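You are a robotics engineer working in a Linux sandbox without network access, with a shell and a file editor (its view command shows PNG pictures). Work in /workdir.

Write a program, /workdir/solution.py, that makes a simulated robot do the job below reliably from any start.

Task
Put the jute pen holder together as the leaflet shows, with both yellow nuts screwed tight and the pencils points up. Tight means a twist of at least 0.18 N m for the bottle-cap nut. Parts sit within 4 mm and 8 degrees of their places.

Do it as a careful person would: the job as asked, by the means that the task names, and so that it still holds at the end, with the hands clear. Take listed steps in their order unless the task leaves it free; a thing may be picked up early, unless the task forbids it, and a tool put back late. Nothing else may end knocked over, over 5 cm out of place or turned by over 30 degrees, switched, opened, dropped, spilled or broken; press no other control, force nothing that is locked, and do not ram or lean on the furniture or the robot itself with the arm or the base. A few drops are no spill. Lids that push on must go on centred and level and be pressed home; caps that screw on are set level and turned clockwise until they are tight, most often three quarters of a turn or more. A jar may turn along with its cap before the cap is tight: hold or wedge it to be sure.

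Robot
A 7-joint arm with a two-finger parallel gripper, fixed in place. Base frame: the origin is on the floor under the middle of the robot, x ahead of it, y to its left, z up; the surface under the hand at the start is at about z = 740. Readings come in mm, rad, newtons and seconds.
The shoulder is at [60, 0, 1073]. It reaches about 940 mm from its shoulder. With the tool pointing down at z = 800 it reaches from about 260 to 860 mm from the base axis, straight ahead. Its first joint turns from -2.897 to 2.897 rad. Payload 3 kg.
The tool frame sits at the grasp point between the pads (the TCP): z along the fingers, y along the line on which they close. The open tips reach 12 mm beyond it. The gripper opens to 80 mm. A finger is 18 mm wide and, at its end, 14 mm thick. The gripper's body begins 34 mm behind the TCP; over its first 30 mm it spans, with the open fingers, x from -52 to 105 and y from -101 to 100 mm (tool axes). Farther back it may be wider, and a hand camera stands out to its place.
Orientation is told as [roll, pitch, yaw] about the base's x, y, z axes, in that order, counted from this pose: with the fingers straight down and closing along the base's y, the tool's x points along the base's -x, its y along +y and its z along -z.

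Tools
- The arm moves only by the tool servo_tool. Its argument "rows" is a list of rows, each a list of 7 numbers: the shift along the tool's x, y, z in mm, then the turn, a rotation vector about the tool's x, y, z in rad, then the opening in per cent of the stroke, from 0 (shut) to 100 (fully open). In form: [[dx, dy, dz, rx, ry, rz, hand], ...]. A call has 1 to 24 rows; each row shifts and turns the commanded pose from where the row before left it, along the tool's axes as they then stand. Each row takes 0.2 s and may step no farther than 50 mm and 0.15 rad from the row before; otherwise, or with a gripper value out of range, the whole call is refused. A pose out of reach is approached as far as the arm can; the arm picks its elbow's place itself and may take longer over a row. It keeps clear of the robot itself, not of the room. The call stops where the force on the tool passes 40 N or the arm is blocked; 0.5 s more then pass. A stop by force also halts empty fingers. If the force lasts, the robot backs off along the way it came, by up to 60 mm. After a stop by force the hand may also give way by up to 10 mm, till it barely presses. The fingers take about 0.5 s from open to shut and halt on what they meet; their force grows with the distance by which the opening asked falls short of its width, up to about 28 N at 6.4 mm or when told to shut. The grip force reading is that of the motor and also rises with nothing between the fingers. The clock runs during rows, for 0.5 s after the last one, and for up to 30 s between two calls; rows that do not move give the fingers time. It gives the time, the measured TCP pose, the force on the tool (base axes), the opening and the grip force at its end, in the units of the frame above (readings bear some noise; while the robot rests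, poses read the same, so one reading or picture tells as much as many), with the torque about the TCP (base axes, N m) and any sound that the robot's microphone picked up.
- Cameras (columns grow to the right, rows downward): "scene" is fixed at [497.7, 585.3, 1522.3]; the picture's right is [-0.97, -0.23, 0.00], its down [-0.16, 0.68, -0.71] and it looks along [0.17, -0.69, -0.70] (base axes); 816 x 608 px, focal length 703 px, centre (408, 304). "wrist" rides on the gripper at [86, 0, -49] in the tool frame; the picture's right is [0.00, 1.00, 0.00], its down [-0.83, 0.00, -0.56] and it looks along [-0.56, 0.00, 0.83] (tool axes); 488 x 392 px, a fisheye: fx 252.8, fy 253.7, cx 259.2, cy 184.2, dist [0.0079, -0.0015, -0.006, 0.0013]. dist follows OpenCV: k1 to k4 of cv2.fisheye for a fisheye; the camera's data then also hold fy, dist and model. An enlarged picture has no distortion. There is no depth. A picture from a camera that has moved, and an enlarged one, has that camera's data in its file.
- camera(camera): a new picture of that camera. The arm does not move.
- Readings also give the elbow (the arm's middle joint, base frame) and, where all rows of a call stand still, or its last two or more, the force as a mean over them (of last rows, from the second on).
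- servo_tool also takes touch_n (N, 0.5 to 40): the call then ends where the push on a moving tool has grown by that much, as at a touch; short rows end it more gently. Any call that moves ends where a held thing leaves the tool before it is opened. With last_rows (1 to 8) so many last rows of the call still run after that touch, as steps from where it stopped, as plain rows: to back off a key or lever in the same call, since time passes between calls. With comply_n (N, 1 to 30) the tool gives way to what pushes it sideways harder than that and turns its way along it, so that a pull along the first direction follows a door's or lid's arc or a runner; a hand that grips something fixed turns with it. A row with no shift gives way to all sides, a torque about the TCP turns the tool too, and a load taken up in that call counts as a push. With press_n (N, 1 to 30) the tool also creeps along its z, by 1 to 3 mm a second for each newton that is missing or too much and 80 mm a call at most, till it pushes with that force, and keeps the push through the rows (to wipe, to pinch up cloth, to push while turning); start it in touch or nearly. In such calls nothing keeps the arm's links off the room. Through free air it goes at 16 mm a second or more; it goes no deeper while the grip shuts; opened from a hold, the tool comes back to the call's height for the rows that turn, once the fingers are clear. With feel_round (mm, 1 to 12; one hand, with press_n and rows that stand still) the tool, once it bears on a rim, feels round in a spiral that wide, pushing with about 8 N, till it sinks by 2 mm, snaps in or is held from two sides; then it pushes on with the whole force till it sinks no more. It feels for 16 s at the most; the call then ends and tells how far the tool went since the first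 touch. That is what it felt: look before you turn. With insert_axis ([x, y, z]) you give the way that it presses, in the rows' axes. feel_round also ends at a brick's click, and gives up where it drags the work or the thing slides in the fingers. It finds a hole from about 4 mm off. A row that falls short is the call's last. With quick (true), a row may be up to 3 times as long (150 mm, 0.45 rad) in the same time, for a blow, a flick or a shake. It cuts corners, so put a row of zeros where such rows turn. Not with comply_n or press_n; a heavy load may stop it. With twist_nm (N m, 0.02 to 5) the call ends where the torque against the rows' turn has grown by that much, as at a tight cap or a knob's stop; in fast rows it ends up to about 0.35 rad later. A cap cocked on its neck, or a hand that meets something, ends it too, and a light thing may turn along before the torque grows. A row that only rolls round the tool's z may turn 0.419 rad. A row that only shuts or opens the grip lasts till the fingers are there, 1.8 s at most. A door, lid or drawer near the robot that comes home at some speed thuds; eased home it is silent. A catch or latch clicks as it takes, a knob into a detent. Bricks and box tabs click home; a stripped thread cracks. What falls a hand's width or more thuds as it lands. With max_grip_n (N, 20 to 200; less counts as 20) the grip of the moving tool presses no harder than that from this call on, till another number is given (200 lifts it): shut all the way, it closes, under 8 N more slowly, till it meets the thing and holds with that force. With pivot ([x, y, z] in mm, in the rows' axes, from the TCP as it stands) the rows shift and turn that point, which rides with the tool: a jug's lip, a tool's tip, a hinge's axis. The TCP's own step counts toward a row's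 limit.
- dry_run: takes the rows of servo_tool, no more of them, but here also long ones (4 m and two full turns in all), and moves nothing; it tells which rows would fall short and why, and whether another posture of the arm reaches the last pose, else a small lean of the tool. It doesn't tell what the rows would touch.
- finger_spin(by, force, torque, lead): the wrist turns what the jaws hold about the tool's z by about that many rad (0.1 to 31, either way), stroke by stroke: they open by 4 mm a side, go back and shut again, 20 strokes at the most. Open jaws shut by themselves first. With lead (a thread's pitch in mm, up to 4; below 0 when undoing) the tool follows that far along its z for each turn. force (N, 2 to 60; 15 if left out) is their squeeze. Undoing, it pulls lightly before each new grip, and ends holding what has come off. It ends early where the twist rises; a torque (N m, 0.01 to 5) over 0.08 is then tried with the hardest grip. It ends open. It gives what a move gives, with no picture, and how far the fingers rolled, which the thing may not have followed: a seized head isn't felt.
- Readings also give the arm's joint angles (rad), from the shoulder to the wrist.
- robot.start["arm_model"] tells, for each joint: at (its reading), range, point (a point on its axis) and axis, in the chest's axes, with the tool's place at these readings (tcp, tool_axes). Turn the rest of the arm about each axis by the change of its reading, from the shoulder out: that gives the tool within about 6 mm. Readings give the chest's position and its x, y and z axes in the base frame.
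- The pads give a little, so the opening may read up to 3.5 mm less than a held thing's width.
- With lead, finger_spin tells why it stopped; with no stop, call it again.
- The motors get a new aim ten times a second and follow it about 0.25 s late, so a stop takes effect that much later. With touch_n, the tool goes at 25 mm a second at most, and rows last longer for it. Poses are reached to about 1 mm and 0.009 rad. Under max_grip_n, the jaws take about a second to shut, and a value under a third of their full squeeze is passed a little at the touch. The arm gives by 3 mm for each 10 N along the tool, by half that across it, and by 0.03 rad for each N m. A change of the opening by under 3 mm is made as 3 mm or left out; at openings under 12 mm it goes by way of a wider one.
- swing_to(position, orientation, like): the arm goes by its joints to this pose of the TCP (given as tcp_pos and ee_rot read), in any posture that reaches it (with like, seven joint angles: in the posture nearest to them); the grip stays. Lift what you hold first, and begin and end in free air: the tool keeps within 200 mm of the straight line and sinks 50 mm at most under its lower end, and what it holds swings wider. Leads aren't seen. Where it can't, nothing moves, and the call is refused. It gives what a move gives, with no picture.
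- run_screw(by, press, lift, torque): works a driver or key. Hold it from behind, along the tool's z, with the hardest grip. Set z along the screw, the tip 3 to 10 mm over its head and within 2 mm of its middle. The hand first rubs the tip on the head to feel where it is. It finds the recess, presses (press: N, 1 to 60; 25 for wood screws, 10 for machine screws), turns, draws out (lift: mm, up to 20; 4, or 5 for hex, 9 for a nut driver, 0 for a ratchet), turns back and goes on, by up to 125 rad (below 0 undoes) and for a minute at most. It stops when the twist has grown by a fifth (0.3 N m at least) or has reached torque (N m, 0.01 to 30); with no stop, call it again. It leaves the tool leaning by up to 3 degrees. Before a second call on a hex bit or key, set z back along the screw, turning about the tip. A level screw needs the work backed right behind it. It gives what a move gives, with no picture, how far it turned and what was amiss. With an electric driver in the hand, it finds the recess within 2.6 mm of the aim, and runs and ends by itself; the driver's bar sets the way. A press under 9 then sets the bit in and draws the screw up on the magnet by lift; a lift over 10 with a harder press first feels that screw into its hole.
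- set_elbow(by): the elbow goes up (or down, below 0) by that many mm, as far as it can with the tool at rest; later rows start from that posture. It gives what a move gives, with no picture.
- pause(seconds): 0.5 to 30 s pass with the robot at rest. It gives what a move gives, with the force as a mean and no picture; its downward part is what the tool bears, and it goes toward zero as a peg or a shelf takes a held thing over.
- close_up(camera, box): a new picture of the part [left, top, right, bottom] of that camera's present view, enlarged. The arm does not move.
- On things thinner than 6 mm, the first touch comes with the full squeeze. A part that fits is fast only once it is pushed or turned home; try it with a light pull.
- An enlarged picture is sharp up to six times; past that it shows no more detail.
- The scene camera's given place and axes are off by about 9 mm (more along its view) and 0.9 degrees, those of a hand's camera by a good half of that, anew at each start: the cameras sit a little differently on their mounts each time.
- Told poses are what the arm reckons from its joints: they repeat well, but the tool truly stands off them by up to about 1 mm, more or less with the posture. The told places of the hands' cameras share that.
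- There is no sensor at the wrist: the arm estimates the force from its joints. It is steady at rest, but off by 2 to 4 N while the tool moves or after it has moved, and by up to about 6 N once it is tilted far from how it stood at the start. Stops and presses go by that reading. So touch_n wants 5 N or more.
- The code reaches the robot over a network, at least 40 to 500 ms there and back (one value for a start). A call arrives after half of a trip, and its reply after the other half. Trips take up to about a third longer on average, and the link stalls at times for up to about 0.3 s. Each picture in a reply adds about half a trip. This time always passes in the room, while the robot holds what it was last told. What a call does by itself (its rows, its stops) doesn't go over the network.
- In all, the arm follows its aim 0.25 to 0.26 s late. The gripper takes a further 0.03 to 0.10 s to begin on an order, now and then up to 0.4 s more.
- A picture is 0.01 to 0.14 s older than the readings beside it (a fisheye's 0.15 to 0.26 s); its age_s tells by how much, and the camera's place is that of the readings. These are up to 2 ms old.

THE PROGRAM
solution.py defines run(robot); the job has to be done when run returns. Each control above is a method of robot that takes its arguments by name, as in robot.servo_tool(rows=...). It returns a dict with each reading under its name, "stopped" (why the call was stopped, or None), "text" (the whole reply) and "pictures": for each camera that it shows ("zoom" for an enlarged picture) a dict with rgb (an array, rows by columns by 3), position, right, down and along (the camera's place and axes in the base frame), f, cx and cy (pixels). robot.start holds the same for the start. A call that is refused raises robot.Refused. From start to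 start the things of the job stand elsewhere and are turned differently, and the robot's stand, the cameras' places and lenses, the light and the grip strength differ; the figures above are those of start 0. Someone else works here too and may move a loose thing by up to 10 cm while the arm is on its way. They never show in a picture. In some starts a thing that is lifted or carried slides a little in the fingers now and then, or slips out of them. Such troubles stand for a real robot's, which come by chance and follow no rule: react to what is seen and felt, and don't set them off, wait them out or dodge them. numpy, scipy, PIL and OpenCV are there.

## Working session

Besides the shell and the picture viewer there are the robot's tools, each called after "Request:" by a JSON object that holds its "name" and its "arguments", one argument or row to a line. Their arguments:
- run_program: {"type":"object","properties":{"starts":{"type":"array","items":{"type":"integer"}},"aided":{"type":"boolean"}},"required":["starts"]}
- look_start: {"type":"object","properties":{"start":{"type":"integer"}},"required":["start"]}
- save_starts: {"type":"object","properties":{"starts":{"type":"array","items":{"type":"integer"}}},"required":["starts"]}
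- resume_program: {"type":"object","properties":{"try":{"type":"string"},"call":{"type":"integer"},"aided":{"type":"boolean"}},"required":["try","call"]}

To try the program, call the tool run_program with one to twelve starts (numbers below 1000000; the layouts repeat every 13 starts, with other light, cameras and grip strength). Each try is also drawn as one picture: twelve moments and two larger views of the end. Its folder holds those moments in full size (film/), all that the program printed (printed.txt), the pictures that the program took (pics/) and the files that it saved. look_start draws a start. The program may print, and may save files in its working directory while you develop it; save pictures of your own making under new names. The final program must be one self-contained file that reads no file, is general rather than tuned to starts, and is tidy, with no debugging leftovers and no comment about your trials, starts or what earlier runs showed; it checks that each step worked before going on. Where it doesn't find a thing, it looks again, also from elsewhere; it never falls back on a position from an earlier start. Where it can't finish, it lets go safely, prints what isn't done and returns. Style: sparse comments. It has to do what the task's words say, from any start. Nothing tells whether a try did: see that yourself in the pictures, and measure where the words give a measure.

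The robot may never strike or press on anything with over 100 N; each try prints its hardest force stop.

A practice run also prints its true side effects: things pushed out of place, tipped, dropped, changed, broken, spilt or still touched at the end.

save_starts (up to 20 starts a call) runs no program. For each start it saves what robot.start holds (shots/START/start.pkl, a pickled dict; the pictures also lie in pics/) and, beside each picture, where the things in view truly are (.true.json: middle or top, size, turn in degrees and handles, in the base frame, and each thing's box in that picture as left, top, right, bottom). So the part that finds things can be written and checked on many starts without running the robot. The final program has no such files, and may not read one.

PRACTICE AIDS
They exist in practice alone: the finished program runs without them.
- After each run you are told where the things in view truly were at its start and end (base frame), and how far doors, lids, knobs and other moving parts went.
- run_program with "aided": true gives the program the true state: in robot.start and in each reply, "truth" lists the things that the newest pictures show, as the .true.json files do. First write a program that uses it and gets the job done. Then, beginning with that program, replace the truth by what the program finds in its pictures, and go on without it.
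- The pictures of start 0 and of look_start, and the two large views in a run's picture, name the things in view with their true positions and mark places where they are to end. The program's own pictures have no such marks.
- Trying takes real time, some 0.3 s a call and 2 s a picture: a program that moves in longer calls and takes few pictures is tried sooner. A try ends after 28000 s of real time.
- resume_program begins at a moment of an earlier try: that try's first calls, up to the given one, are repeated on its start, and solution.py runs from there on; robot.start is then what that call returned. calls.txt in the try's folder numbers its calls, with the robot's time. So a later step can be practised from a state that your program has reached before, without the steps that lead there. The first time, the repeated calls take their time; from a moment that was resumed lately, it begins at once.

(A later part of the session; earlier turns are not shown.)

```bash
cd /workdir && cat src/k_job.py
```

```text
# ---------------------------------------------------------------- the leaflet's steps

class Step:
    """A part, its seat on the base, and the heights at which it must pass something on its way down."""

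    def __init__(self, kind, seat, gates=(), play=1.3, host=None, drop=0, verb="fit", cost=0, chamfer=0.8):
        self.kind, self.seat, self.gates, self.chamfer = kind, seat, gates, chamfer
        self.play, self.host, self.drop, self.verb, self.cost = play, host, drop, verb, cost
        self.attempts = self.detours = self.fumbles = self.turned = 0

    def __str__(self):
        return f"{self.verb} the {self.kind}"


def leaflet():
    tall, short = SLAB + TALL, SLAB + SHORT
    yoke, cross = SLAB + REEL, short + EARS - DIVIDER
    cans = {"tall can": (-CAN_X, tall), "short can": (CAN_X, short)}
    steps = [Step(kind, flat(cans[kind][0], ROW, SLAB), [(COLLAR_TOP, "base")]) for kind in ("short can", "tall can")]
    steps += [Step("reel", flat(s * STUD_X, ROW, SLAB), [(STUD_TOP, "base")], 1.0) for s in SIDES]
    steps += [Step("yoke", flat(0, ROW, yoke), [(tall, "tall can"), (short, "short can"), (STUD_TOP, "base")], 1.1)]
    for s in SIDES[::-1]:
        steps += [Step("nut", flat(s * STUD_X, ROW, yoke + YOKE + THREAD), [(STUD_TOP, "base")], 1.1, chamfer=2.4),
                  Step("nut", flat(s * STUD_X, ROW, yoke + YOKE), verb="tighten")]
    for paint, host, layer in (("red", "tall can", 0), ("green", "short can", 0),
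                               ("green", "tall can", 1), ("red", "short can", 1)):
        (u, top), height = cans[host], yoke + YOKE + layer * BANGLE
        steps.append(Step(paint + " bangle", flat(u, ROW, height), [(top, host)], 1.3, host, top - height - 14))
    slot = [(cross + DIVIDER, "orange divider"), (cross + DIVIDER / 2, "orange divider")]
    orange = Step("orange divider", flat(CAN_X, ROW, cross), [(short, "short can")], 1.3, "short can", 10)
    blue = Step("blue divider", flat(CAN_X, ROW, cross, np.pi / 2), slot, 0.8, "short can", 10)
    for step, checked in ((orange, [orange]), (blue, [orange, blue, orange])):
        steps += [step, *(Step(other.kind, other.seat, verb="straighten") for other in checked)]
    return steps + [Step(paint + " pencil", flat(i * HOLE_X, HOLE_Y, SLAB + 2), [(BLOCK_TOP, "base")], chamfer=2.4)
                    for i, paint in ((-1, "red"), (0, "yellow"), (1, "blue"))]


THREAD, PITCH = 3.0, 1.0
TIGHT, JAMMED, SHORT_STROKE = 0.23, 1.3, 0.55
SQUEEZE = 14
# sideways tries for a part that meets something, in units of the play: towards the camera and across
NUDGES = np.array([(0, 0), (0, 0), (1, 0), (-1, 0), (2, 0), (-2, 0), (0, 1), (0, -1), (3.5, 0), (-3.5, 0)])


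class Job:
    def __init__(self, robot):
        self.arm = Arm(robot)
        self.eyes = Eyes(self.arm)
        self.world = World(740.0)
        self.mover = Mover(self.arm, self.eyes, self.world)
        self.scout = Scout(self.arm, self.eyes, self.mover, self.world)
        self.left, self.skipped, self.fitted_by = leaflet(), [], {}
        self.surveyed = False
        self.grasp = None   # how the held part was taken
        self.chances = 0    # tries left with this grip
        self.astray = None  # a part whose place is in doubt
        self.shaken = []    # fitted parts that a mishap may have upset

    def targets(self, thing, steps):
        return [Target(self.arm.kin, self.world, thing, step) for step in steps]

    def stopovers(self, thing, *attitudes):
        """Where a part can be left to get a better grip on it: upright if possible, else lying, else as given."""
        world, kind = self.world, thing.kind
        spot, sky, to_base = world.free_spot(thing, self.arm.kin.shoulder), world.skyline(thing), world.base.pose.inv()
        found = [Step(kind, to_base * self.scout.frame.up(16))] if kind == "yoke" else []
        steady = [rest.R for rest, _ in rests(kind)[:1 if kind.endswith(("yoke", "pencil")) else 2]]
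        for rank, attitude in enumerate(steady + list(attitudes)):
            alike, cost = len(grasps(kind)[1]) > 2 and attitude[2, 2] > 0.999, 12 * rank + 8 * (kind == "yoke")
            for yaw in ROUND[::36 if alike else 5]:
                turn = rot(EZ * yaw) @ attitude
                points = part(kind, Pose(R=turn)).points()
                place = spot - (*points[:, :2].mean(0), points[:, 2].min() - 0.5)
                if kind != "yoke" or sky.headroom(points + place) > 0:
                    found.append(Step(kind, to_base * Pose(place, turn), drop=12, cost=cost))
        return found

    # ------------------------------------------------------------ taking

    def plan(self, thing, *steps, rough=False):
        return plan_move(self.arm.kin, self.world, thing, self.targets(thing, steps), rough)

    def plan_aside(self, thing, rough=False):
        return self.plan(thing, *self.stopovers(thing), rough=rough)

    def blockers(self, thing):
        """The loose parts that keep the hand from a part, the likeliest first."""
        world = self.world
        loose, world.loose = world.loose, [thing]
        plan = self.plan(thing) or self.plan(thing, rough=True)
        stance = plan[1] if plan else plan_drag(self.arm.kin, world, thing)
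        world.loose = loose
        if not stance:
            return []
        poses = [stance.pose] if stance.exit is None else [stance.pose, stance.pose.moved(stance.exit)]
        room = {other: min(clearance(HAND + fingers(stance.opening), pose, other.points()) for pose in poses)
                for other in loose if other is not thing}
        return sorted((other for other in room if room[other] < 5), key=room.get)

    def choose(self, things, step):
        """A part with a grasp and a stance to take it in, and whether it can go straight to its seat; or None."""
        side = self.world.base.pose.R[:, 0] * step.seat.p[0]
        things = sorted(things, key=lambda thing: -thing.pose.p @ side)
        awkward = []
        for thing in things:
            plan = self.plan(thing, step)
            if plan and (sum(p.cost for p in plan) < 11 or step.detours or step.kind.endswith(("yoke", "pencil"))):
                return thing, *plan, True
            awkward += [(thing, *plan, True)] if plan else []
        for thing in things:
            plan = self.plan_aside(thing)
            if not plan and not awkward and step.fumbles < 3:
                step.fumbles += 1
                plan = (step.detours and self.plan_aside(thing, rough=True)) or self.plan(thing, rough=True)
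            if plan:
                return thing, *plan, False
        if awkward:
            return awkward[0]
        for other in self.blockers(things[0]):
            plan = self.plan_aside(other)
            if plan:
                return other, *plan, False
        return None

    def doubt(self, thing):
        self.world.loose.remove(thing)
        self.astray = thing

    def hover(self, thing, stance, sure):
        """Goes over a part and looks at it. Gives the pose to grip it in, or None if it is not there."""
        tips = stance.pose([(x, y * stance.opening / 2, 12) for x in (-9, 9) for y in SIDES])[:, 2].min()
        for gap in (32, 26, 20, 14):
            above = stance.pose.moved(way_out(stance.pose) * (thing.points()[:, 2].max() + gap - tips))
            if self.arm.kin.solve(above, stance.joints) is not None:
                break
        self.mover.travel(above, stance.joints, stance.opening)
        seen = self.scout.revisit(thing, sure)
        if not seen:
            return None
        before, thing.pose = thing.pose, seen.pose
        return thing.pose * before.inv() * stance.pose

    def descend(self, pose):
        arm, out = self.arm, way_out(pose)
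        self.mover.go(pose.moved(out * ((arm.pose.p - pose.p) @ out - 18)), step=9, rest=1)
        arm.move(*(pose.moved(out * gap) for gap in (4.5, 3, 1.5, 0)), step=4, free=False, touch_n=8)
        if np.linalg.norm(arm.pose.p - pose.p) > 3.5:
            self.world.mishaps.append(pose)
            raise Setback("the hand met something on its way down")

    def close_on(self, width, **limit):
        arm, opening = self.arm, self.arm.opening
        arm.grip(width - SQUEEZE, **limit)
        if not arm.holds() or arm.width > width + 4:
            arm.grip(opening)
            raise Setback("the grip missed")

    def withdraw(self, height):
        start = self.arm.pose
        self.mover.go(start.moved(way_out(start) * 20), step=7, rest=0, free=False)
        self.mover.go(start.moved(way_out(start) * height), step=15)

    def take(self, thing, grasp, pose, deeper, shift):
        arm, height = self.arm, (self.arm.pose.p - pose.p) @ way_out(pose)
        self.descend(pose.moved(-way_out(pose) * deeper))
        off = pose.inv()(arm.pose.p) * (1, 0, 1)
        self.close_on(grasp.width)
        self.world.loose.remove(thing)
        self.grasp, self.mover.held = grasp, thing.at(Pose(-off) * grasp.pose.inv())
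        if np.any(shift):
            self.mover.go(arm.pose.up(1), pose.moved(shift + EZ), step=5)
        self.withdraw(height)

    def dislodge(self, thing):
        """Draws a part that cannot be gripped into the open, provided that it has just been measured."""
        arm = self.arm
        stance = thing is self.scout.confirmed and plan_drag(arm.kin, self.world, thing)
        if not stance:
            self.doubt(thing)
            raise Setback(f"the {thing.kind} cannot be gripped where it is")
        self.mover.travel(stance.pose.up(50), stance.joints)
        self.doubt(thing)
        arm.grip(0)
        arm.feel(stance.pose.up(-5), 2.5, 6)
        arm.move(arm.pose.up(-2), arm.pose.up(-2).moved(stance.exit), step=4, touch_n=16)
        self.withdraw(50)

    def fetch(self, step):
        things = [thing for thing in self.world.loose if thing.kind == step.kind]
        if not things:
            return self.scout.search(step.kind, self.scout.frame((0, -150, 0)))
        choice = self.choose(things, step)
        if not choice:
            step.fumbles *= things[-1] is not self.scout.confirmed
            return self.dislodge(things[-1])
        thing, grasp, stance, direct = choice
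        pose = self.hover(thing, stance, self.scout.sure)
        if pose is None:
            self.doubt(thing)
        elif np.linalg.norm(pose.p - stance.pose.p) < 4 and angle_between(pose, stance.pose) < 0.06:
            self.chances = 3 if direct else 0
            self.take(thing, grasp, pose, 3 * (step.fumbles > 1), stance.exit)
            step.fumbles = 0

    # ------------------------------------------------------------ fitting

    def in_hand(self):
        return self.mover.held.at(self.arm.pose * self.mover.held.pose)

    def look_in_hand(self, view, others):
        """Measures how the part sits between the fingers; it may have slid."""
        held, across, up = self.mover.held, view.tool.R[:, 1], way_out(view.tool)
        thing = held.at(view.tool * held.pose)
        pads = Pose(view.tool(EZ * PAD), np.column_stack([np.cross(across, up), across, up]))
        if held.kind.endswith("can"):
            thing.solids = [solid.squashed(min(1, (view.width + 0.3) / 50)) for solid in held.solids]
        if held.kind == "yoke":
            seen, share = match(thing, [view], pads, (2, 0.4, 2, 0.015, 0.05, 0.015), others,
                                grid(6, i0=(9, 1), i2=(9, 1), i4=(0.18, 0.02)), step=1.0)
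        else:
            # One camera tells little of depth, so a part is taken to have sunk straight down unless more shows.
            seen, share = match(thing, [view], pads, (0.05, 0.4, 3, 0.01, 0.002, 0.01), others,
                                grid(6, i2=(12, 0.5)), (1.5, 1.0, 0.8), 1.0)

        def after_slide(sunk, turn):
            guess = thing.at(pads * Pose(-EZ * sunk, rot(EY * turn)) * pads.inv() * thing.pose)
            return match(guess, [view], pads, (5, 0.6, 5, 0.03, 0.1, 0.03), others,
                         grid(6, i0=(14, 1.4), i2=(14, 1.4), i4=(0.18, 0.02)), step=1.0)

        for least, slides in ((0.4, [(0, 0), (20, 0)]), (0.3, [(0, turn) for turn in (0.35, -0.35, 0.7, -0.7)])):
            if share < least:
                other, better = max(itertools.starmap(after_slide, slides), key=lambda pair: pair[1])
                if better > share + 0.2:
                    seen, share = other, better
        if share > 0.2:
            held.pose = view.tool.inv() * seen.pose
        elif self.chances >= 0:
            raise Setback(f"the {held.kind} does not sit in the hand as it should")

    def look_at_load(self, focus, margin):
        """A close-up of the held part and of these points."""
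        points = self.in_hand().points()
        points = points[points[:, 2] < max(self.arm.pose.p[2] + 12, points[:, 2].min() + 10)][::20]
        view = self.eyes.zoom(np.vstack([points, focus]), margin)
        self.look_in_hand(view, self.world.around(np.reshape(focus, (-1, 3)).mean(0)))
        return view

    def sight(self, step, gate):
        """Looks at the part and at what it has to pass; gives the latter's offset from its place."""
        world, (height, name) = self.world, gate
        mate, focus = world.mounted(name), world.base.pose((*step.seat.p[:2], height))
        view = self.look_at_load(focus, 22)
        turn = 0.03 if name.endswith("divider") else 0.002
        seen, share = match(mate, [view], Pose(focus), (1.0, 1.0, 0.6, turn / 2, turn / 2, turn),
                            [self.in_hand(), *world.around(focus, mate)],
                            grid(6, i0=(3.5, 0.5), i1=(3.5, 0.5)), (1.5, 1.0, 0.8), 1.0)
        return ((seen.pose * mate.pose.inv())(focus) - focus) * (1, 1, 0) * (share > 0.25)

    def tool_at(self, step, stance, height, offset=(0, 0, 0)):
        """The tool's pose that holds the part over its seat with its foot at that height above the table."""
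        seat = (self.world.base.pose * step.seat).up(height - step.seat.p[2]).moved(offset)
        return seat * Pose(R=rot(EZ * stance.spin)) * self.mover.held.pose.inv()

    def foot(self):
        return self.in_hand().pose.p[2] - self.world.table

    def check_hold(self, step, stance):
        """The stance was chosen for a certain hold; it may leave no room once the part has slid."""
        moved = self.mover.held.pose * self.grasp.pose
        shift, turn = np.linalg.norm(moved.p), np.linalg.norm(rotvec(moved.R))
        now = Stance(self.tool_at(step, stance, step.seat.p[2] + stance.lift + 2), stance.spin, 0)
        changed = shift > 3 or turn > 0.04
        if turn > 0.16 or (changed and not self.targets(self.in_hand(), [step])[0].admits(now, self.grasp.width)):
            self.chances *= step.kind != "yoke" or turn < 0.16
            raise Setback(f"the {step.kind} has slid in the fingers")

    def note_touch(self, height, chamfer):
        """A part that has met a gate has its foot at that height, which tells how far it is from the camera."""
        pose, error = self.in_hand().pose, height - self.foot()
        ray = unit(pose.p - self.arm.pose(EYE))
        if -9 < error < -0.8 or chamfer < error < 9:
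            self.mover.held.pose = self.arm.pose.inv() * pose.moved(ray * error / min(ray[2], -0.5))

    def nudges(self, step, reach):
        toward = unit((self.arm.pose(EYE) - self.in_hand().pose.p) * (1, 1, 0))
        return step.play * NUDGES[np.abs(NUDGES).max(1) <= reach] @ (toward, np.cross(EZ, toward))

    def pass_gate(self, step, stance, gate, depth):
        """Brings the part through a gate; gives the offset at which it went."""
        mover, height = self.mover, gate[0]
        for nudge in self.nudges(step, 4):
            offset = self.sight(step, gate) + nudge
            self.check_hold(step, stance)
            for gap in (6, 3):
                if self.foot() > height + gap + 1 or gap == 3:
                    mover.go(self.tool_at(step, stance, height + gap, offset), step=6)
            before = mover.held.pose
            mover.feel(self.tool_at(step, stance, depth, offset), 1.5, 6)
            if self.foot() < height - 3.2:
                self.look_at_load(self.in_hand().pose.p, 15)
                if self.foot() < height - 3.2 and angle_between(before, mover.held.pose) < 0.035:
                    return offset
            elif step.kind != "yoke":
                self.note_touch(height, step.chamfer)
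            mover.go(self.arm.pose.up(max(2, height + 9 - self.foot())), step=5)
        raise Setback(f"the {step.kind} does not pass the {gate[1]}")

    def lower(self, step, stance):
        """Brings the part from above into its seat, or as near to it as the hand can follow."""
        mover, offset, end = self.mover, np.zeros(3), step.seat.p[2] + stance.lift
        for gate in step.gates:
            if self.foot() > gate[0] + 20:
                mover.go(self.tool_at(step, stance, gate[0] + (15 if gate is step.gates[0] else 8), offset), step=6)
            offset = self.pass_gate(step, stance, gate, max(gate[0] - 7, end + 1))
        if not step.gates:
            mover.go(self.tool_at(step, stance, end + 25), step=6)
        line = self.arm.pose
        for nudge in self.nudges(step, 1):
            if nudge.any():
                mover.go(line.moved(nudge).up(self.arm.pose.p[2] + 3 - line.p[2]), step=3)
            if self.foot() > end + 9:
                mover.feel(self.arm.pose.up(end + 4 - self.foot()), 4, 8, 0)
            if self.foot() < end + 15:
                mover.feel(self.arm.pose.up(end - (stance.lift == 0) - self.foot()), 1.5, 6)
            if self.foot() < end + (3.5 if step.gates else 6):
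                return
        if self.chances > 1 and step.gates:
            self.chances *= step.detours > 2 or not step.kind.endswith("divider")
            raise Setback(f"the {step.kind} sticks on its way down")

    def place(self, step, stance):
        """Takes the held part to a seat and lets it go there."""
        arm, mover, world = self.arm, self.mover, self.world
        entry = step.gates[0][0] if step.gates else step.seat.p[2] + stance.lift
        mover.carry(self.tool_at(step, stance, entry + 42), stance.joints)
        view = self.look_at_load(world.base.points()[::200] if step.gates else self.in_hand().pose.p, 10)
        if step.gates and not self.scout.locate_base(view, 8, self.in_hand()):
            self.scout.find_base()
            raise Setback("the base was not where it had been")
        self.check_hold(step, stance)
        self.lower(step, stance)
        top, mover.held = self.in_hand().points()[:, 2].max(), None
        thing = part(step.kind, world.base.pose * step.seat * Pose(R=rot(EZ * stance.spin)))
        arm.grip(max(stance.opening, 13))
        return thing, max(top + 35 - arm.pose.p[2], 45)

    def easy_attitude(self):
        """About as the part is held now, with the jaws nearly level; the yoke must not be left on its edge."""
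        across, thing = self.arm.pose.R[:, 1], self.in_hand()
        slope = np.arcsin(across[2])
        wanted = np.copysign(np.clip(abs(slope), 0.3 * (thing.kind == "yoke"), 0.35), slope)
        return rot(unit(np.cross(across, EZ)) * (wanted - slope)) @ thing.pose.R

    def deliver(self, step):
        """Takes the held part to its seat or, when this grip is spent, to a stopover."""
        self.chances -= 1
        if self.chances < 0:
            self.look_at_load(self.in_hand().pose.p, 15)
        thing, self.grasp.pose = self.in_hand(), self.mover.held.pose.inv()
        stance = self.chances >= 0 and plan_put(self.targets(thing, [step]), self.grasp)
        stance = stance or plan_put(self.targets(thing, self.stopovers(thing, self.easy_attitude())), self.grasp)
        if not stance:
            self.chances = 1
            raise Setback(f"there is no way to put the {thing.kind} down")
        thing, height = self.place(stance.step, stance)
        step.detours += 1
        if stance.step is step or np.sin(2 * thing.pose.lean) > 0.02:
            self.astray = thing
        else:
            self.world.loose.append(thing)
        self.withdraw(height)

    def inspect(self, thing):
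        """Looks at a seat; gives the part as seen in or above it, or None."""
        centre = middle(thing)
        view = self.eyes.zoom(np.vstack([thing.points()[::20], centre + EZ * 20]), 15)
        others = self.world.around(centre, thing)
        needed = 0.45 if thing.solids[0].paint in CLOSE_TO_WOOD else 0.27
        if thing.kind.endswith("divider"):
            thing.pose, needed = Pose(thing.pose.p, self.scout.settle(thing, [view], 14)[0].pose.R), 0.5
        seen, share = match(thing, [view], Pose(centre), (1.2, 1.2, 6, 0.04, 0.04, 0.04), others,
                            grid(6, i0=(2, 1), i1=(2, 1), i2=(8, 0.7)), step=1.0)
        return seen if share > needed else None

    def verify(self, thing, step):
        """Whether a part is in its seat, and how it was seen. If need be, looks at the base and from other sides."""
        # Edge on, a divider does not show how high or how level it sits.
        slant = 135 + (self.world.base.pose.yaw - self.arm.kin.azimuth(thing.pose.p)) / DEG
        for turn in (slant, slant + 90, slant - 70) if thing.kind.endswith("divider") else (None, 0, 70):
            if turn is not None:
                self.scout.face(thing, turn)
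                if not self.scout.locate_base(self.eyes.zoom(self.world.base.points()[::200], 10), 8, thing):
                    self.scout.find_base()
            thing.pose = self.world.base.pose * step.seat
            seen = self.inspect(thing)
            off = middle(seen) - middle(thing) if seen else EZ * 99
            low = off[2] < 2.2 or step.verb != "tighten"
            if low and np.linalg.norm(off) < 4 and angle_between(seen.pose, thing.pose) < 0.12:
                return True, seen
        return False, seen

    def trace(self, step):
        """Finds out what has become of a part that is out of the hand; tells whether it is in its seat."""
        thing, near = part(step.kind, self.world.base.pose * step.seat), middle(self.astray)
        close = self.astray.kind == step.kind and np.linalg.norm((near - middle(thing))[:2]) < 50
        seated, seen = self.verify(thing, step) if close else (False, None)
        if seated:
            self.world.fitted.append(thing)
            self.fitted_by[step.kind] = step
        elif seen:
            self.world.loose.append(seen)
        else:
            self.scout.search(self.astray.kind, near)
        self.astray = None
        return seated

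    def reopen(self, thing):
        """Puts the step of a fitted part back on the list; it begins with a look at the seat."""
        self.world.fitted.remove(thing)
        self.left.insert(0, self.fitted_by[thing.kind])
        self.astray = thing
        self.scout.face(thing, 0)

    def straighten(self, step):
        """A divider lies loose on the rim. Tells whether it is square to the base, and else turns it back."""
        thing, seat = self.world.mounted(step.kind), self.world.base.pose * step.seat
        seen = self.scout.revisit(thing, 0.35)
        if not seen:
            step.detours += 1
            self.scout.face(thing, 70 * (step.detours - 1))
            raise Setback(f"the {step.kind} is not to be seen")
        thing.pose = seen.pose
        if abs(np.sin(thing.pose.yaw - seat.yaw)) < 4 * DEG:
            return True
        plan = self.plan(thing, step)
        pose = plan and self.hover(thing, plan[1], 0.35)
        if not pose:
            raise Setback(f"the {step.kind} cannot be gripped where it is")
        self.descend(pose)
        self.close_on(plan[0].width)
        skew = np.arctan(np.tan(thing.pose.yaw - seat.yaw))
        self.mover.go(self.arm.pose.turned(-skew, thing.pose.p), turn=0.03)
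        thing.pose = thing.pose.turned(-skew, thing.pose.p)
        self.arm.grip(max(plan[1].opening, 13))
        self.withdraw(50)
        return False

    # ------------------------------------------------------------ screwing

    def stroke(self, home, stance, axis, testing):
        """Grips the nut, turns it and lets go. A testing stroke begins slowly and tells whether the nut is tight."""
        arm = self.arm

        def arc(end, step, press=0):
            start = angle_between(home, arm.aim)
            angles = np.linspace(start, end, int(abs(end - start) / step) + 2)[1:]
            return [home.turned(-angle, axis).up(-press) for angle in angles]

        if angle_between(home, arm.pose) > 0.05:
            self.mover.go(*arc(0, 0.145), turn=0.149, rest=1)
        if np.linalg.norm((arm.pose.p - home.p)[:2]) > 0.9:
            self.mover.go(home, rest=1)
        self.close_on(30, max_grip_n=30)
        tight = testing and not arm.move(*arc(0.3, 0.03), rest=0, free=False, twist_nm=TIGHT)
        # The hand springs back after a stop, so it always goes on clockwise, with the pads slipping if need be.
        self.mover.go(*arc(SHORT_STROKE if tight else stance.stroke, 0.06 if tight else 0.145, press=1),
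                      turn=0.149, rest=0, free=False, twist_nm=JAMMED)
        arm.grip(stance.opening, max_grip_n=200)
        return tight

    def tighten(self, step):
        """Turns the last nut down its stud till it has stood up to the test twist twice running."""
        nut, seat = self.world.fitted[-1], self.world.base.pose * step.seat
        stance = plan_strokes(self.arm.kin, self.world, nut, seat)
        if not stance:
            raise Setback("there is no room to turn the nut")
        stance.pose = nut.pose * seat.inv() * stance.pose
        home = self.hover(nut, stance, 0.35)
        if home is None:
            self.scout.find_base()
            if step.attempts > 1 and not step.turned:
                self.reopen(nut)
            raise Setback("the nut is not to be seen on its stud")
        self.descend(home)
        full, passed = THREAD / PITCH * 2 * np.pi, 0
        while passed < 2:
            if step.turned > 2 * full:
                step.turned = 1.5 * full
                raise Setback("the nut does not come tight")
            passed = passed + 1 if self.stroke(home, stance, nut.pose.p, step.turned > 1.02 * full) else 0
            angle = SHORT_STROKE if passed else stance.stroke
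            sunk = PITCH * np.clip(full - step.turned, 0, angle) / (2 * np.pi)
            step.turned, home, nut.pose = step.turned + angle, home.up(-sunk), nut.pose.up(-sunk)
        step.turned = full
        self.withdraw(50)
        self.scout.locate_base(self.eyes.zoom(self.world.base.points()[::200], 10), 8)
        if not self.verify(nut, step)[0]:
            raise Setback("the nut is not down on the yoke")
        return True

    # ------------------------------------------------------------ the whole job

    def do(self, step):
        """One attempt at a step; tells whether it is done."""
        if not self.surveyed:
            self.scout.survey()
            self.surveyed = True
        if step.verb == "tighten":
            return self.tighten(step)
        if step.verb == "straighten":
            return self.straighten(step)
        if not self.mover.held and not self.astray:
            if self.shaken:
                step.attempts -= 1
                self.reopen(self.shaken.pop())
                return False
            self.fetch(step)
        if self.mover.held:
            self.deliver(step)
        return bool(self.astray) and self.trace(step)

    def recover(self):
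        """Gets the hand clear after a setback, and notes a part that it has lost."""
        arm, mover, fitted = self.arm, self.mover, self.world.fitted
        if all(thing.kind != "yoke" for thing in fitted):
            self.shaken = [thing for thing in fitted if thing.kind.endswith("can")]
        if mover.held and not arm.gripping:
            self.astray, mover.held = self.in_hand(), None
            arm.grip(self.grasp.width + 8)
        elif arm.gripping and not mover.held:
            arm.grip(arm.width + 8)
        points = arm.pose(mover.outline())
        rise = np.clip(25 - self.world.skyline().headroom(points), 0, 130)
        if rise > 1:
            arm.move(arm.pose.moved(way_out(arm.pose) * rise), step=5, touch_n=12)

    def attempt(self, step):
        self.scout.sure = max(0.58 - 0.008 * step.attempts, 0.43)
        step.attempts += 1
        try:
            if self.do(step):
                self.left.remove(step)
                self.world.mishaps.clear()
        except Exception as setback:
            print(f"Trying to {step}: {setback}.")
            self.recover()

    def assemble(self):
        """Attempts each step till it is done or there is no more hope."""
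        while self.left and self.scout.searches < 6:
            step = self.left[0]
            if step.attempts < (40 if step.verb == "fit" else 16):
                self.attempt(step)
            elif step.verb == "straighten":
                self.skipped.append(self.left.pop(0))
            else:
                break

    def stand_back(self):
        """Puts down whatever is still in the hand, and lifts the hand clear."""
        arm = self.arm
        try:
            if self.mover.held:
                self.chances = 0
                self.deliver(self.left[0])
        except Exception as setback:
            print(f"Trying to put a part down: {setback}.")
        if arm.gripping:
            arm.move(arm.pose.up(self.world.table - arm.pose.p[2]), step=5, touch_n=6)
            arm.grip(arm.width + 14)
        arm.move(arm.pose.up(60), step=5, touch_n=12)


def run(robot):
    job = Job(robot)
    for stage in (job.assemble, job.stand_back):
        try:
            stage()
        except robot.Refused as refusal:
            print(f"The robot refused a move: {refusal}.")
    undone = ", ".join(map(str, job.skipped + job.left))
    print(f"Not done: {undone}." if undone else "The pen holder is assembled.")
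```

```bash
cd /workdir && cat src/j_scout.py
```

```text
# ---------------------------------------------------------------- finding things

LYING = rot(EY * 90 * DEG)
KIT = {"yoke": 1, "base": 1, "tall can": 1, "short can": 1, "orange divider": 1, "blue divider": 1,
       "blue pencil": 1, "red pencil": 1, "yellow pencil": 1, "red bangle": 2, "green bangle": 2, "nut": 2, "reel": 2}
RACK_MATES = ("blue divider", "red pencil", "yellow pencil")
# places to look down on, in the frame of the yoke on its cradle
OVERVIEWS = ((20, -300), (-220, -300), (-220, -40), (30, -60), (290, 0), (270, -280))


def rests(kind):
    """How a part may lie over the table's origin, with the turns to try: as laid out, then as fallen."""
    half, full, one = np.arange(0, 180, 6) * DEG, np.arange(0, 360, 8) * DEG, [0.0]
    if kind.endswith("pencil"):
        return [(Pose((-PENCIL / 2, 0, z), LYING), np.arange(0, 180, 4) * DEG) for z in (18, 3.5)]
    if kind.endswith("divider"):
        return [(Pose(EZ * 4), half[::2]), (Pose((0, DIVIDER / 2, 2), rot(EX * 90 * DEG)), full)]
    if kind.endswith("can"):
        return [(Pose(), one), (Pose((-(TALL if kind == "tall can" else SHORT) / 2, 0, 25), LYING), full)]
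    return {"yoke": [(Pose(EZ * 16), half), (Pose(), half)], "base": [(Pose(), full)],
            "reel": [(Pose(), one), (Pose((-REEL / 2, 0, 13.5), LYING), half[::2])],
            "nut": [(Pose(), one), (Pose((-NUT / 2, 0, 15), LYING), half[::2]), (Pose(EZ * NUT, DOWN), one)]
            }.get(kind, [(Pose(), one)])


def middle(thing):
    points = np.vstack([solid.cloud for solid in thing.solids if solid.paint])
    return thing.pose((points.min(0) + points.max(0)) / 2)


def look_alike_turns(kind):
    """Turns of a part that hardly change its silhouette."""
    if kind.endswith("divider"):
        return [EY * angle for angle in ROUND[::9]]
    return [EX * angle for angle in TWOFOLD[:1 + kind.endswith(("pencil", "can", "nut"))]]


def turned_over(thing):
    centre = Pose(middle(thing), thing.pose.R)
    return thing.at(centre * Pose(R=rot(EY * np.pi)) * centre.inv() * thing.pose)


def right_way_up(thing):
    return turned_over(thing) if thing.pose.R[2, 2] < 0 and len(look_alike_turns(thing.kind)) == 1 else thing


def telltale(thing, views):
    """Speaks for a pose where a pencil's cone is lighter than its surroundings, or a nut's top alone is yellow."""
    scores = []
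    for view in views:
        sight = unit(middle(thing) - view.camera.p)
        if thing.kind.endswith("pencil"):
            cone = thing.pose([(0, 0, z) for z in (118.5, 120.5, 122.5, 124.5)])
            side = unit(np.cross(thing.pose.R[:, 2], sight))
            left, centre, right = (view.sample(view.project(cone + side * k)[None]).mean() + 10 for k in (-7, 0, 7))
            scores.append(np.clip(np.log(2 * centre / (left + right)), -0.15, 0.15))
        elif thing.kind == "nut" and abs(sight @ thing.pose.R[:, 2]) > 0.2:
            top = sight @ thing.pose.R[:, 2] < 0
            face = thing.pose([(8 * np.cos(angle), 8 * np.sin(angle), NUT * top) for angle in ROUND])
            yellow = likeness(view.sample(view.project(face)[None]), "yellow").mean()
            scores.append(0.3 * (yellow if top else 1 - yellow) - 0.3)
    return np.mean(scores or 0)


def match(thing, views, frame, sigma, others, trials=None, reaches=(2.5, 1.2, 0.8), step=1.5):
    """The thing shifted and turned about a frame to fit the views, and how much of its outline fits."""
    relative = frame.inv() * thing.pose
    sights = [Sight(view, thing, lambda x, view=view: (view.camera, frame.nudged(x) * relative),
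                    [view.hand, *others], step) for view in views]
    x, share = fit(sights, sigma, trials, reaches)
    return thing.at(frame.nudged(x) * relative), share


class Scout:
    """Finds the parts and keeps the world up to date."""

    def __init__(self, arm, eyes, mover, world):
        self.arm, self.eyes, self.mover, self.world = arm, eyes, mover, world
        self.frame = self.confirmed = None
        self.sure = 0.58    # the share of an outline that has to fit
        self.searches = 0   # how often the missing part has been looked for

    def settle(self, thing, views, reach, *without, height=0.7, extra=()):
        """Fits a resting thing within reach (mm) of where it is thought to be."""
        centre = middle(thing)
        turns = thing.pose.lean > 0.3 or thing.kind in ("base", "yoke") or thing.kind.endswith("divider")
        turn = reach / np.linalg.norm(thing.points() - centre, axis=1).max() * 0.7 if turns else 1e-4
        trials = grid(6, i0=(reach, reach / 8), i1=(reach, reach / 8), i5=(turn * turns, turn / 5))
        fine = views[0].dist is None
        return match(thing, views, Pose(centre), (reach, reach, height, 1e-3, 1e-3, turn),
                     [*self.world.around(centre, thing, *without), *extra], trials,
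                     (2.5, 1.2, 0.8) if fine else (4, 3), 1.5 if fine and thing.kind != "base" else 3)

    def overview(self, spot):
        """A wide picture from well above the leaflet."""
        kin, world = self.arm.kin, self.world
        sky, outline = world.skyline(), self.mover.outline()
        for shift, tilt in itertools.product((0, 50, 100, 150), (-20, -8, 4, 16)):
            pose = self.eyes.looking_at(spot, tool_axes(kin.azimuth(spot), tilt * DEG), 400)
            pose = self.mover.inward(pose.up(max(0, world.table + 295 - pose.p[2])), None, shift)[0]
            joints = kin.posture(pose) if kin.slack(pose) > 15 and sky.room(pose(outline)) > 10 else None
            if joints is not None and world.arm_room(kin.limbs(joints)) > 10 and not world.ill_luck(pose):
                self.mover.travel(pose, joints, 80)
                return [self.eyes.wide()]
        return []

    def first_sight(self):
        """Roughly where the yoke is, from the first pictures or else from a look round."""
        kin, table = self.arm.kin, self.world.table
        pictures = self.arm.robot.start["pictures"]
        scene = View(pictures["scene"])
        scene.clear = np.ones(scene.rgb.shape[:2], bool)
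        views = [scene, self.eyes.wrist(pictures["wrist"])]
        heading, yoke = kin.azimuth(self.arm.pose.p), part("yoke", Pose(EZ * 16))
        for turn in (0, 35, -35, 70, -70, 0):
            found = [Chart([v], table, kin.shoulder, 950).find(yoke, np.arange(18) * 10 * DEG, 1)[0] for v in views]
            score, pose = max(found, key=lambda pair: pair[0], default=(0, None))
            if score > 0.25:
                return pose
            views = self.overview(flat(*kin.shoulder[:2], table, heading + turn * DEG)(EX * 480))
        raise Setback("the kit is not to be seen")

    def set_frame(self, yoke):
        frame = flat(*yoke.p[:2], self.world.table, yoke.yaw)
        self.frame = frame.turned(np.pi, frame.p) if frame.inv()(self.arm.kin.shoulder)[1] > 0 else frame
        self.world.middle = self.frame((0, -230, 0))

    def calibrate_on_pads(self, views):
        """Roughly how the camera is shifted on its mount: so that the pads fall on the darkest pixels."""
        shifts, light = grid(6, i0=(20, 1.5), i1=(20, 1.5), i2=(39, 3)), 0
        for view in views:
            pads = np.vstack([solid.cloud[::5] for solid in fingers(view.width, True) if solid.paint == "pad"])
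            local = (view.told.inv() * view.tool)(pads) - shifts[:, None, :3]
            light = light + np.minimum(view.sample(view.pixels(local)).max(-1), 110).mean(1)
        self.eyes.correction = shifts[light.argmin()]

    def calibrate_on_fingers(self, views):
        eyes = self.eyes
        eyes.correction, _ = fit([self.finger_sight(view) for view in views], [5, 5, 9, 0.003, 0.003, 0.003],
                                 grid(6, i0=(5, 0.5), i1=(5, 0.5), i2=(9, 1)), (1.5, 0.8), eyes.correction)

    @staticmethod
    def finger_sight(view):
        return Sight(view, Thing("fingers", fingers(view.width, True), view.tool),
                     lambda x: (view.told.nudged(x[:6]), view.tool), step=1.0)

    def finger_views(self, opening):
        self.arm.grip(opening)
        return [self.eyes.zoom(self.arm.pose((0, side * (opening / 2 + 7), 2)), 17) for side in SIDES]

    def calibrate_on_base(self, finger_views):
        """The camera's mounting and the table's height, from the base as seen from all sides."""
        world, base, views = self.world, self.world.base, []
        for turn, tilt in ((0, -20), (0, 18), (70, 0), (-70, 0), (160, 0)):
            self.mover.vantage(base.pose([(u, 0, 25) for u in (-100, 0, 100)]), 245, turn, tilt, base)
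            views += [self.eyes.zoom(base.pose((u, 0, 25)), 80) for u in (-65, 65)]
        sights = [Sight(view, base, lambda x, view=view: (view.told.nudged(x[:6]), base.pose.nudged(x[6:])),
                        [view.hand, *world.around(base.pose.p, base)], 3) for view in views]
        sigma = [5, 5, 9, 0.012, 0.012, 0.012, 10, 10, 10, 1e-3, 1e-3, 0.05]
        x, _ = fit(sights, sigma, None, (8, 5, 2.5), np.r_[self.eyes.correction, np.zeros(6)])
        x, share = fit(sights + [self.finger_sight(view) for view in finger_views], sigma, None, (1.5, 1, 0.8), x)
        if share < 0.5:
            raise Setback("the base does not look the same from all sides")
        self.eyes.correction = x[:6]
        world.table += x[8]

    def chart(self, views, centre, reach, *without):
        chart = Chart(views, self.world.table, centre, reach)
        for thing in self.world.things(*without):
            if thing.solids[0].paint:
                chart.explain(thing)
        return chart

    def known(self, thing):
        return any(other.kind == thing.kind and np.linalg.norm(middle(other) - middle(thing)) < 11
                   for other in self.world.loose + self.world.fitted)

    def merit(self, score, thing, share, near):
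        """How likely a fit is to be the part. Look-alikes lie among the clutter at the bench's outskirts."""
        world, centre = self.world, middle(thing)
        if self.known(thing):
            return 0
        others = [] if thing.kind == "base" else world.around(centre, *world.fixed)
        overlap = -min([0] + [thing.distance(other.points()).min() + 3 for other in others])
        away = min(np.linalg.norm(centre - near), 300) + 4 * max(np.linalg.norm(centre - world.middle) - 400, 0)
        cluttered = (np.linalg.norm(world.clutter - centre[:2], axis=1) < 15).any()
        return 0.7 * score + 1.4 * share - away / 1500 - 0.4 * cluttered - min(0.1 * overlap, 0.4)

    def candidates(self, chart, kind, ways, near, count):
        """Where things of a kind may rest on the table, with their merits, the likeliest first."""
        found = []
        for rest, yaws in ways:
            for score, pose in chart.find(part(kind, rest), yaws, count):
                if score > 0.15:
                    thing, share = self.settle(part(kind, pose), chart.views, 12, height=0.01)
                    found.append((self.merit(score, thing, share, near), thing))
        return sorted(found, key=lambda pair: -pair[0])

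    def credit(self, thing, views):
        """A fit counts for less if the part hardly shows in the pictures, or if nothing holds it up."""
        world, points = self.world, thing.points()
        shown = np.mean([view.inside(view.project(points)).mean() * (1 - world.hidden(view.camera.p, points[::10]))
                         for view in views])
        gap = min([points[:, 2].min() - world.table] + [other.distance(points).min() for other in world.things()])
        return min(1, 2 * shown) * np.exp(-(max(gap, 0) / 18) ** 2)

    def leaning(self, kind, views, centre, reach):
        """Scores, fits and shares of a part that may lie on other things or lean against them."""
        others, fine = self.world.things(), views[0].dist is None
        found = tumble(part(kind, Pose()), views, others, np.r_[centre[:2], self.world.table], reach, 3)
        for score, pose in found:
            thing = part(kind, pose)
            centre = middle(thing)
            attitudes = [pose.R @ rot(turn) for turn in look_alike_turns(kind)] if fine else [pose.R]
            if fine and pose is found[0][1] and kind in ("nut", "reel", "short can"):
                attitudes += [np.eye(3), *(rot(EZ * yaw) @ LYING for yaw in ROUND[::4])]
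            for attitude in attitudes:
                guess = thing.at(Pose(centre, attitude @ pose.R.T) * pose.moved(-centre))
                seen, share = match(guess, views, Pose(centre), (5, 5, 5, 0.15, 0.15, 0.15), self.world.around(centre),
                                    None, (6, 4, 2.5, 1.2, 0.8) if fine else (5, 4, 3), 2)
                yield score, right_way_up(seen), share * self.credit(seen, views)

    def take_stock(self, views, kinds):
        """Fills the world with the likeliest things of these kinds."""
        world = self.world
        world.base, world.loose, world.fixed, world.clutter = None, [], [], np.zeros((0, 2))
        chart = self.chart(views, self.frame((0, -120, 0)), 560)
        for kind in kinds:
            for _ in range(KIT[kind]):
                near = middle(world.loose[-1]) if kind in RACK_MATES and world.loose else world.middle
                found = self.candidates(chart, kind, rests(kind)[:1], near, 7 if kind == "reel" else 3)
                if found and found[0][0] > 0.5:
                    thing = found[0][1]
                    chart.explain(thing)
                    if kind == "base":
                        world.base = thing
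                    else:
                        world.loose.append(thing)
                    if kind == "yoke":
                        self.set_frame(thing.pose)
                        world.fixed = [part("cradle", self.frame), self.find_leaflet(views)]
                        chart.explain(world.fixed[-1])
        if not world.base or not world.fixed:
            raise Setback("the base or the yoke is not to be seen")
        self.map_table(chart)

    def find_leaflet(self, views):
        trials = grid(6, i0=(24, 6), i1=(45, 3), i5=(0.24, 0.015))
        fits = [match(part("leaflet", guess), views, guess, (80, 80, 0.01, 1e-3, 1e-3, 0.3), [], trials, (8, 4, 3), 5)
                for guess in (self.frame * Pose((u, 100, 0)) for u in range(-175, 176, 35))]
        return max(fits, key=lambda pair: pair[1])[0]

    def map_table(self, chart):
        """The wall at the table's far side, the bare wood, and whatever else lies there."""
        world, frame = self.world, self.frame
        wood, seen = chart.layer("wood", 0)
        places = np.stack([chart.x, chart.y, np.full(wood.shape, world.table)], -1)
        u, v, _ = np.moveaxis(frame.inv()(places), -1, 0)
        side = -np.sign(frame.inv()(self.arm.kin.shoulder)[0])

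        def edge(outward, band):
            for reach in range(300, 560, 4):
                strip = band & (np.abs(outward - reach - 12) < 12) & (seen > 0.5)
                if strip.sum() > 50 and wood[strip].mean() < 0.15:
                    return reach
            return 560

        far, front = edge(side * u, np.abs(v + 170) < 170), edge(-v, np.abs(u) < 250)
        wall = box((side * (far + 20), side * (far + 60)), (-1000, 500), (0, 700))
        sill = box((side * (far - 50), side * (far + 20)), (-1000, -front), (270, 350))
        world.walls = [Thing("wall", [wall, sill], frame)]
        top = (side * u < far - 10) & (-v < front - 10) & (v < 220) & (seen > 0.5)
        odd = ndimage.binary_opening(top & ((wood < 0.25) | (chart.layer("beech", 24)[0] > 0.4)), iterations=2)
        world.clutter = places[odd][::3, :2]
        world.unclutter(*world.things())
        world.bare = places[ndimage.binary_erosion(top, iterations=26) & (wood > 0.5)][::17, :2]

    def examine_racks(self):
        """A closer look at the pencils and the dividers, which also tells where their racks are."""
        world = self.world
        for name, rack, turn in (("pencil", "pencil rack", 0), ("divider", "divider rack", -35)):
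            things = [thing for thing in world.loose if thing.kind.endswith(name)]
            if things:
                points = np.vstack([thing.points()[::40] for thing in things])
                self.mover.vantage(points, 230, turn, 0, *things)
                view = self.eyes.zoom(points, 25)
                for thing in things:
                    thing.pose = self.recognise(thing, [view], 12)[0].pose
                centre = np.median([thing.pose(EZ * 64.5 * (name == "pencil")) for thing in things], 0)
                world.fixed.append(part(rack, flat(*centre[:2], world.table, self.frame.yaw)))
                world.unclutter(world.fixed[-1])

    def recognise(self, thing, views, reach):
        """Fits a loose thing in close-ups; a long one may lie either way round."""
        guesses = [thing, turned_over(thing)] if thing.kind == "nut" and telltale(thing, views) < -0.15 else [thing]
        if thing.pose.lean > 0.3 and thing.kind.endswith(("pencil", "can", "divider")):
            guesses = [way.at(way.pose.moved(thing.pose.R[:, 2] * shift))
                       for way in (thing, turned_over(thing)) for shift in (0, -14, 14)]
        seen, share = max((self.settle(guess, views, reach, thing) for guess in guesses),
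                          key=lambda pair: pair[1] + telltale(pair[0], views))
        for angle in ROUND[::6] if share < 0.75 else ():
            guess = seen.at(thing.pose.moved(rot(EZ * angle) @ EX * 2 * reach))
            other, better = self.settle(guess, views, reach, thing)
            if better > share + 0.1:
                seen, share = other, better
        return seen, share

    def revisit(self, thing, sure):
        """The thing as a close-up shows it, or None. One just measured from two sides needs less proof."""
        views, fresh = [self.eyes.zoom(thing.points()[::20], 22)], thing is self.confirmed
        seen, share = self.settle(thing, views, 4) if fresh else self.recognise(thing, views, 10)
        self.confirmed = None
        return seen if share > (0.35 if fresh else sure) else None

    def face(self, thing, turn):
        """Goes to look at the place where a thing may be."""
        self.world.loose.append(thing)
        try:
            self.mover.vantage(thing.points()[::20], 180, turn, 0, thing)
        finally:
            self.world.loose.pop()

    def identify(self, guesses, views):
        """The best fit near these guesses, level or leaning, and how much speaks for it."""
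        level = [guess for guess in guesses if np.sin(2 * guess.pose.lean) < 0.02]
        fits = [self.recognise(guess, views, 14) for guess in level]
        if not any(share > 0.8 for _, share in fits):
            found = self.leaning(guesses[0].kind, views, middle(guesses[0]), 70)
            fits += [(thing, share - 0.06) for _, thing, share in found]
        return max(fits, key=lambda pair: pair[1] + telltale(pair[0], views))

    def confirm(self, guesses):
        """Looks at a place from two sides; takes the part into the world if it is there."""
        world, seen, views = self.world, guesses[0], []
        for turn in (-50, 50):
            try:
                self.face(seen, turn + 60 * (self.searches - 1))
            except Setback:
                continue
            views.append(self.eyes.zoom(seen.points()[::20], 30))
        seen, share = self.identify(guesses, views) if views else (None, 0)
        if share < self.sure or self.known(seen):
            return False
        world.loose.append(seen)
        world.unclutter(seen)
        self.confirmed = seen
        return True

    def suspects(self, kind, views, spot, near):
        """Where a missing part may be, the likeliest first: on the table, on the slab, or anyhow."""
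        base, raised = self.world.base, [(rest.up(SLAB), yaws) for rest, yaws in rests(kind)]
        ranked = self.candidates(self.chart(views, base.pose.p, 150, base), kind, raised, near, 3)
        ranked = [pair for pair in ranked if np.isfinite(cast([base], middle(pair[1]) + EZ * 99, -EZ[None])[0])]
        ranked += self.candidates(self.chart(views, spot, 330), kind, rests(kind), near, 5)
        ranked += [(self.merit(*fit, near) - 0.3, fit[1]) for fit in self.leaning(kind, views, spot, 200)]
        return [thing for merit, thing in sorted(ranked, key=lambda pair: -pair[0]) if merit > 0.7 / self.searches]

    def search(self, kind, near):
        """Looks for a missing part from more and more places."""
        near = np.r_[near[:2], self.world.table]
        spots = sorted((self.frame((u, v, 0)) for u, v in OVERVIEWS), key=lambda spot: np.linalg.norm(spot - near))
        aside = rot(EZ * self.arm.kin.azimuth(near)) @ EY * 70
        self.searches += 1
        views, tried = self.overview(near - aside), []
        for spot in (near + aside, *spots):
            views += self.overview(spot)
            found = views and self.suspects(kind, views[-3:], spot, near)
            for _ in range(3):
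                found = [thing for thing in found if all(np.linalg.norm(middle(thing) - p) > 20 for p in tried)]
                if found:
                    tried.append(middle(found[0]))
                    if self.confirm([thing for thing in found if np.linalg.norm(middle(thing) - tried[-1]) < 45]):
                        self.searches = 0
                        return
        raise Setback(f"the {kind} is not to be found")

    def find_base(self):
        world = self.world
        views = self.overview(world.base.pose.p)
        chart = self.chart(views, world.base.pose.p, 280, world.base, *world.fitted)
        found = views and self.candidates(chart, "base", rests("base"), world.base.pose.p, 2)
        if not found:
            raise Setback("the base is not to be found")
        world.move_base(found[0][1].pose)
        points = world.base.points()[::100]
        self.mover.vantage(points, 245, 0, 0, world.base, *world.fitted)
        self.locate_base(self.eyes.zoom(points, 20), 14)

    def locate_base(self, view, reach, *extra):
        """Refines the base's place; tells whether it was seen."""
        seen, share = self.settle(self.world.base, [view], reach, extra=extra)
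        if share > 0.35:
            self.world.move_base(flat(*seen.pose.p[:2], self.world.table, seen.pose.yaw))
        return share > 0.35

    def survey(self):
        world, eyes = self.world, self.eyes
        self.set_frame(self.first_sight())
        views = [view for u, v in OVERVIEWS for view in self.overview(self.frame((u, v, 0)))]
        gains = white_balance(views, self.frame(grid(3, i0=(350, 7), i1=(250, 7)) - EY * 200))
        eyes.gains = eyes.gains * gains
        for view in views:
            view.rgb *= gains
        self.calibrate_on_pads(views)
        finger_views = self.finger_views(80) + self.finger_views(30)
        self.calibrate_on_fingers(finger_views)
        self.take_stock([eyes.correct(view) for view in views], list(KIT)[:4])
        self.calibrate_on_base(finger_views)
        self.take_stock([eyes.correct(view) for view in views], KIT)
        self.examine_racks()
```

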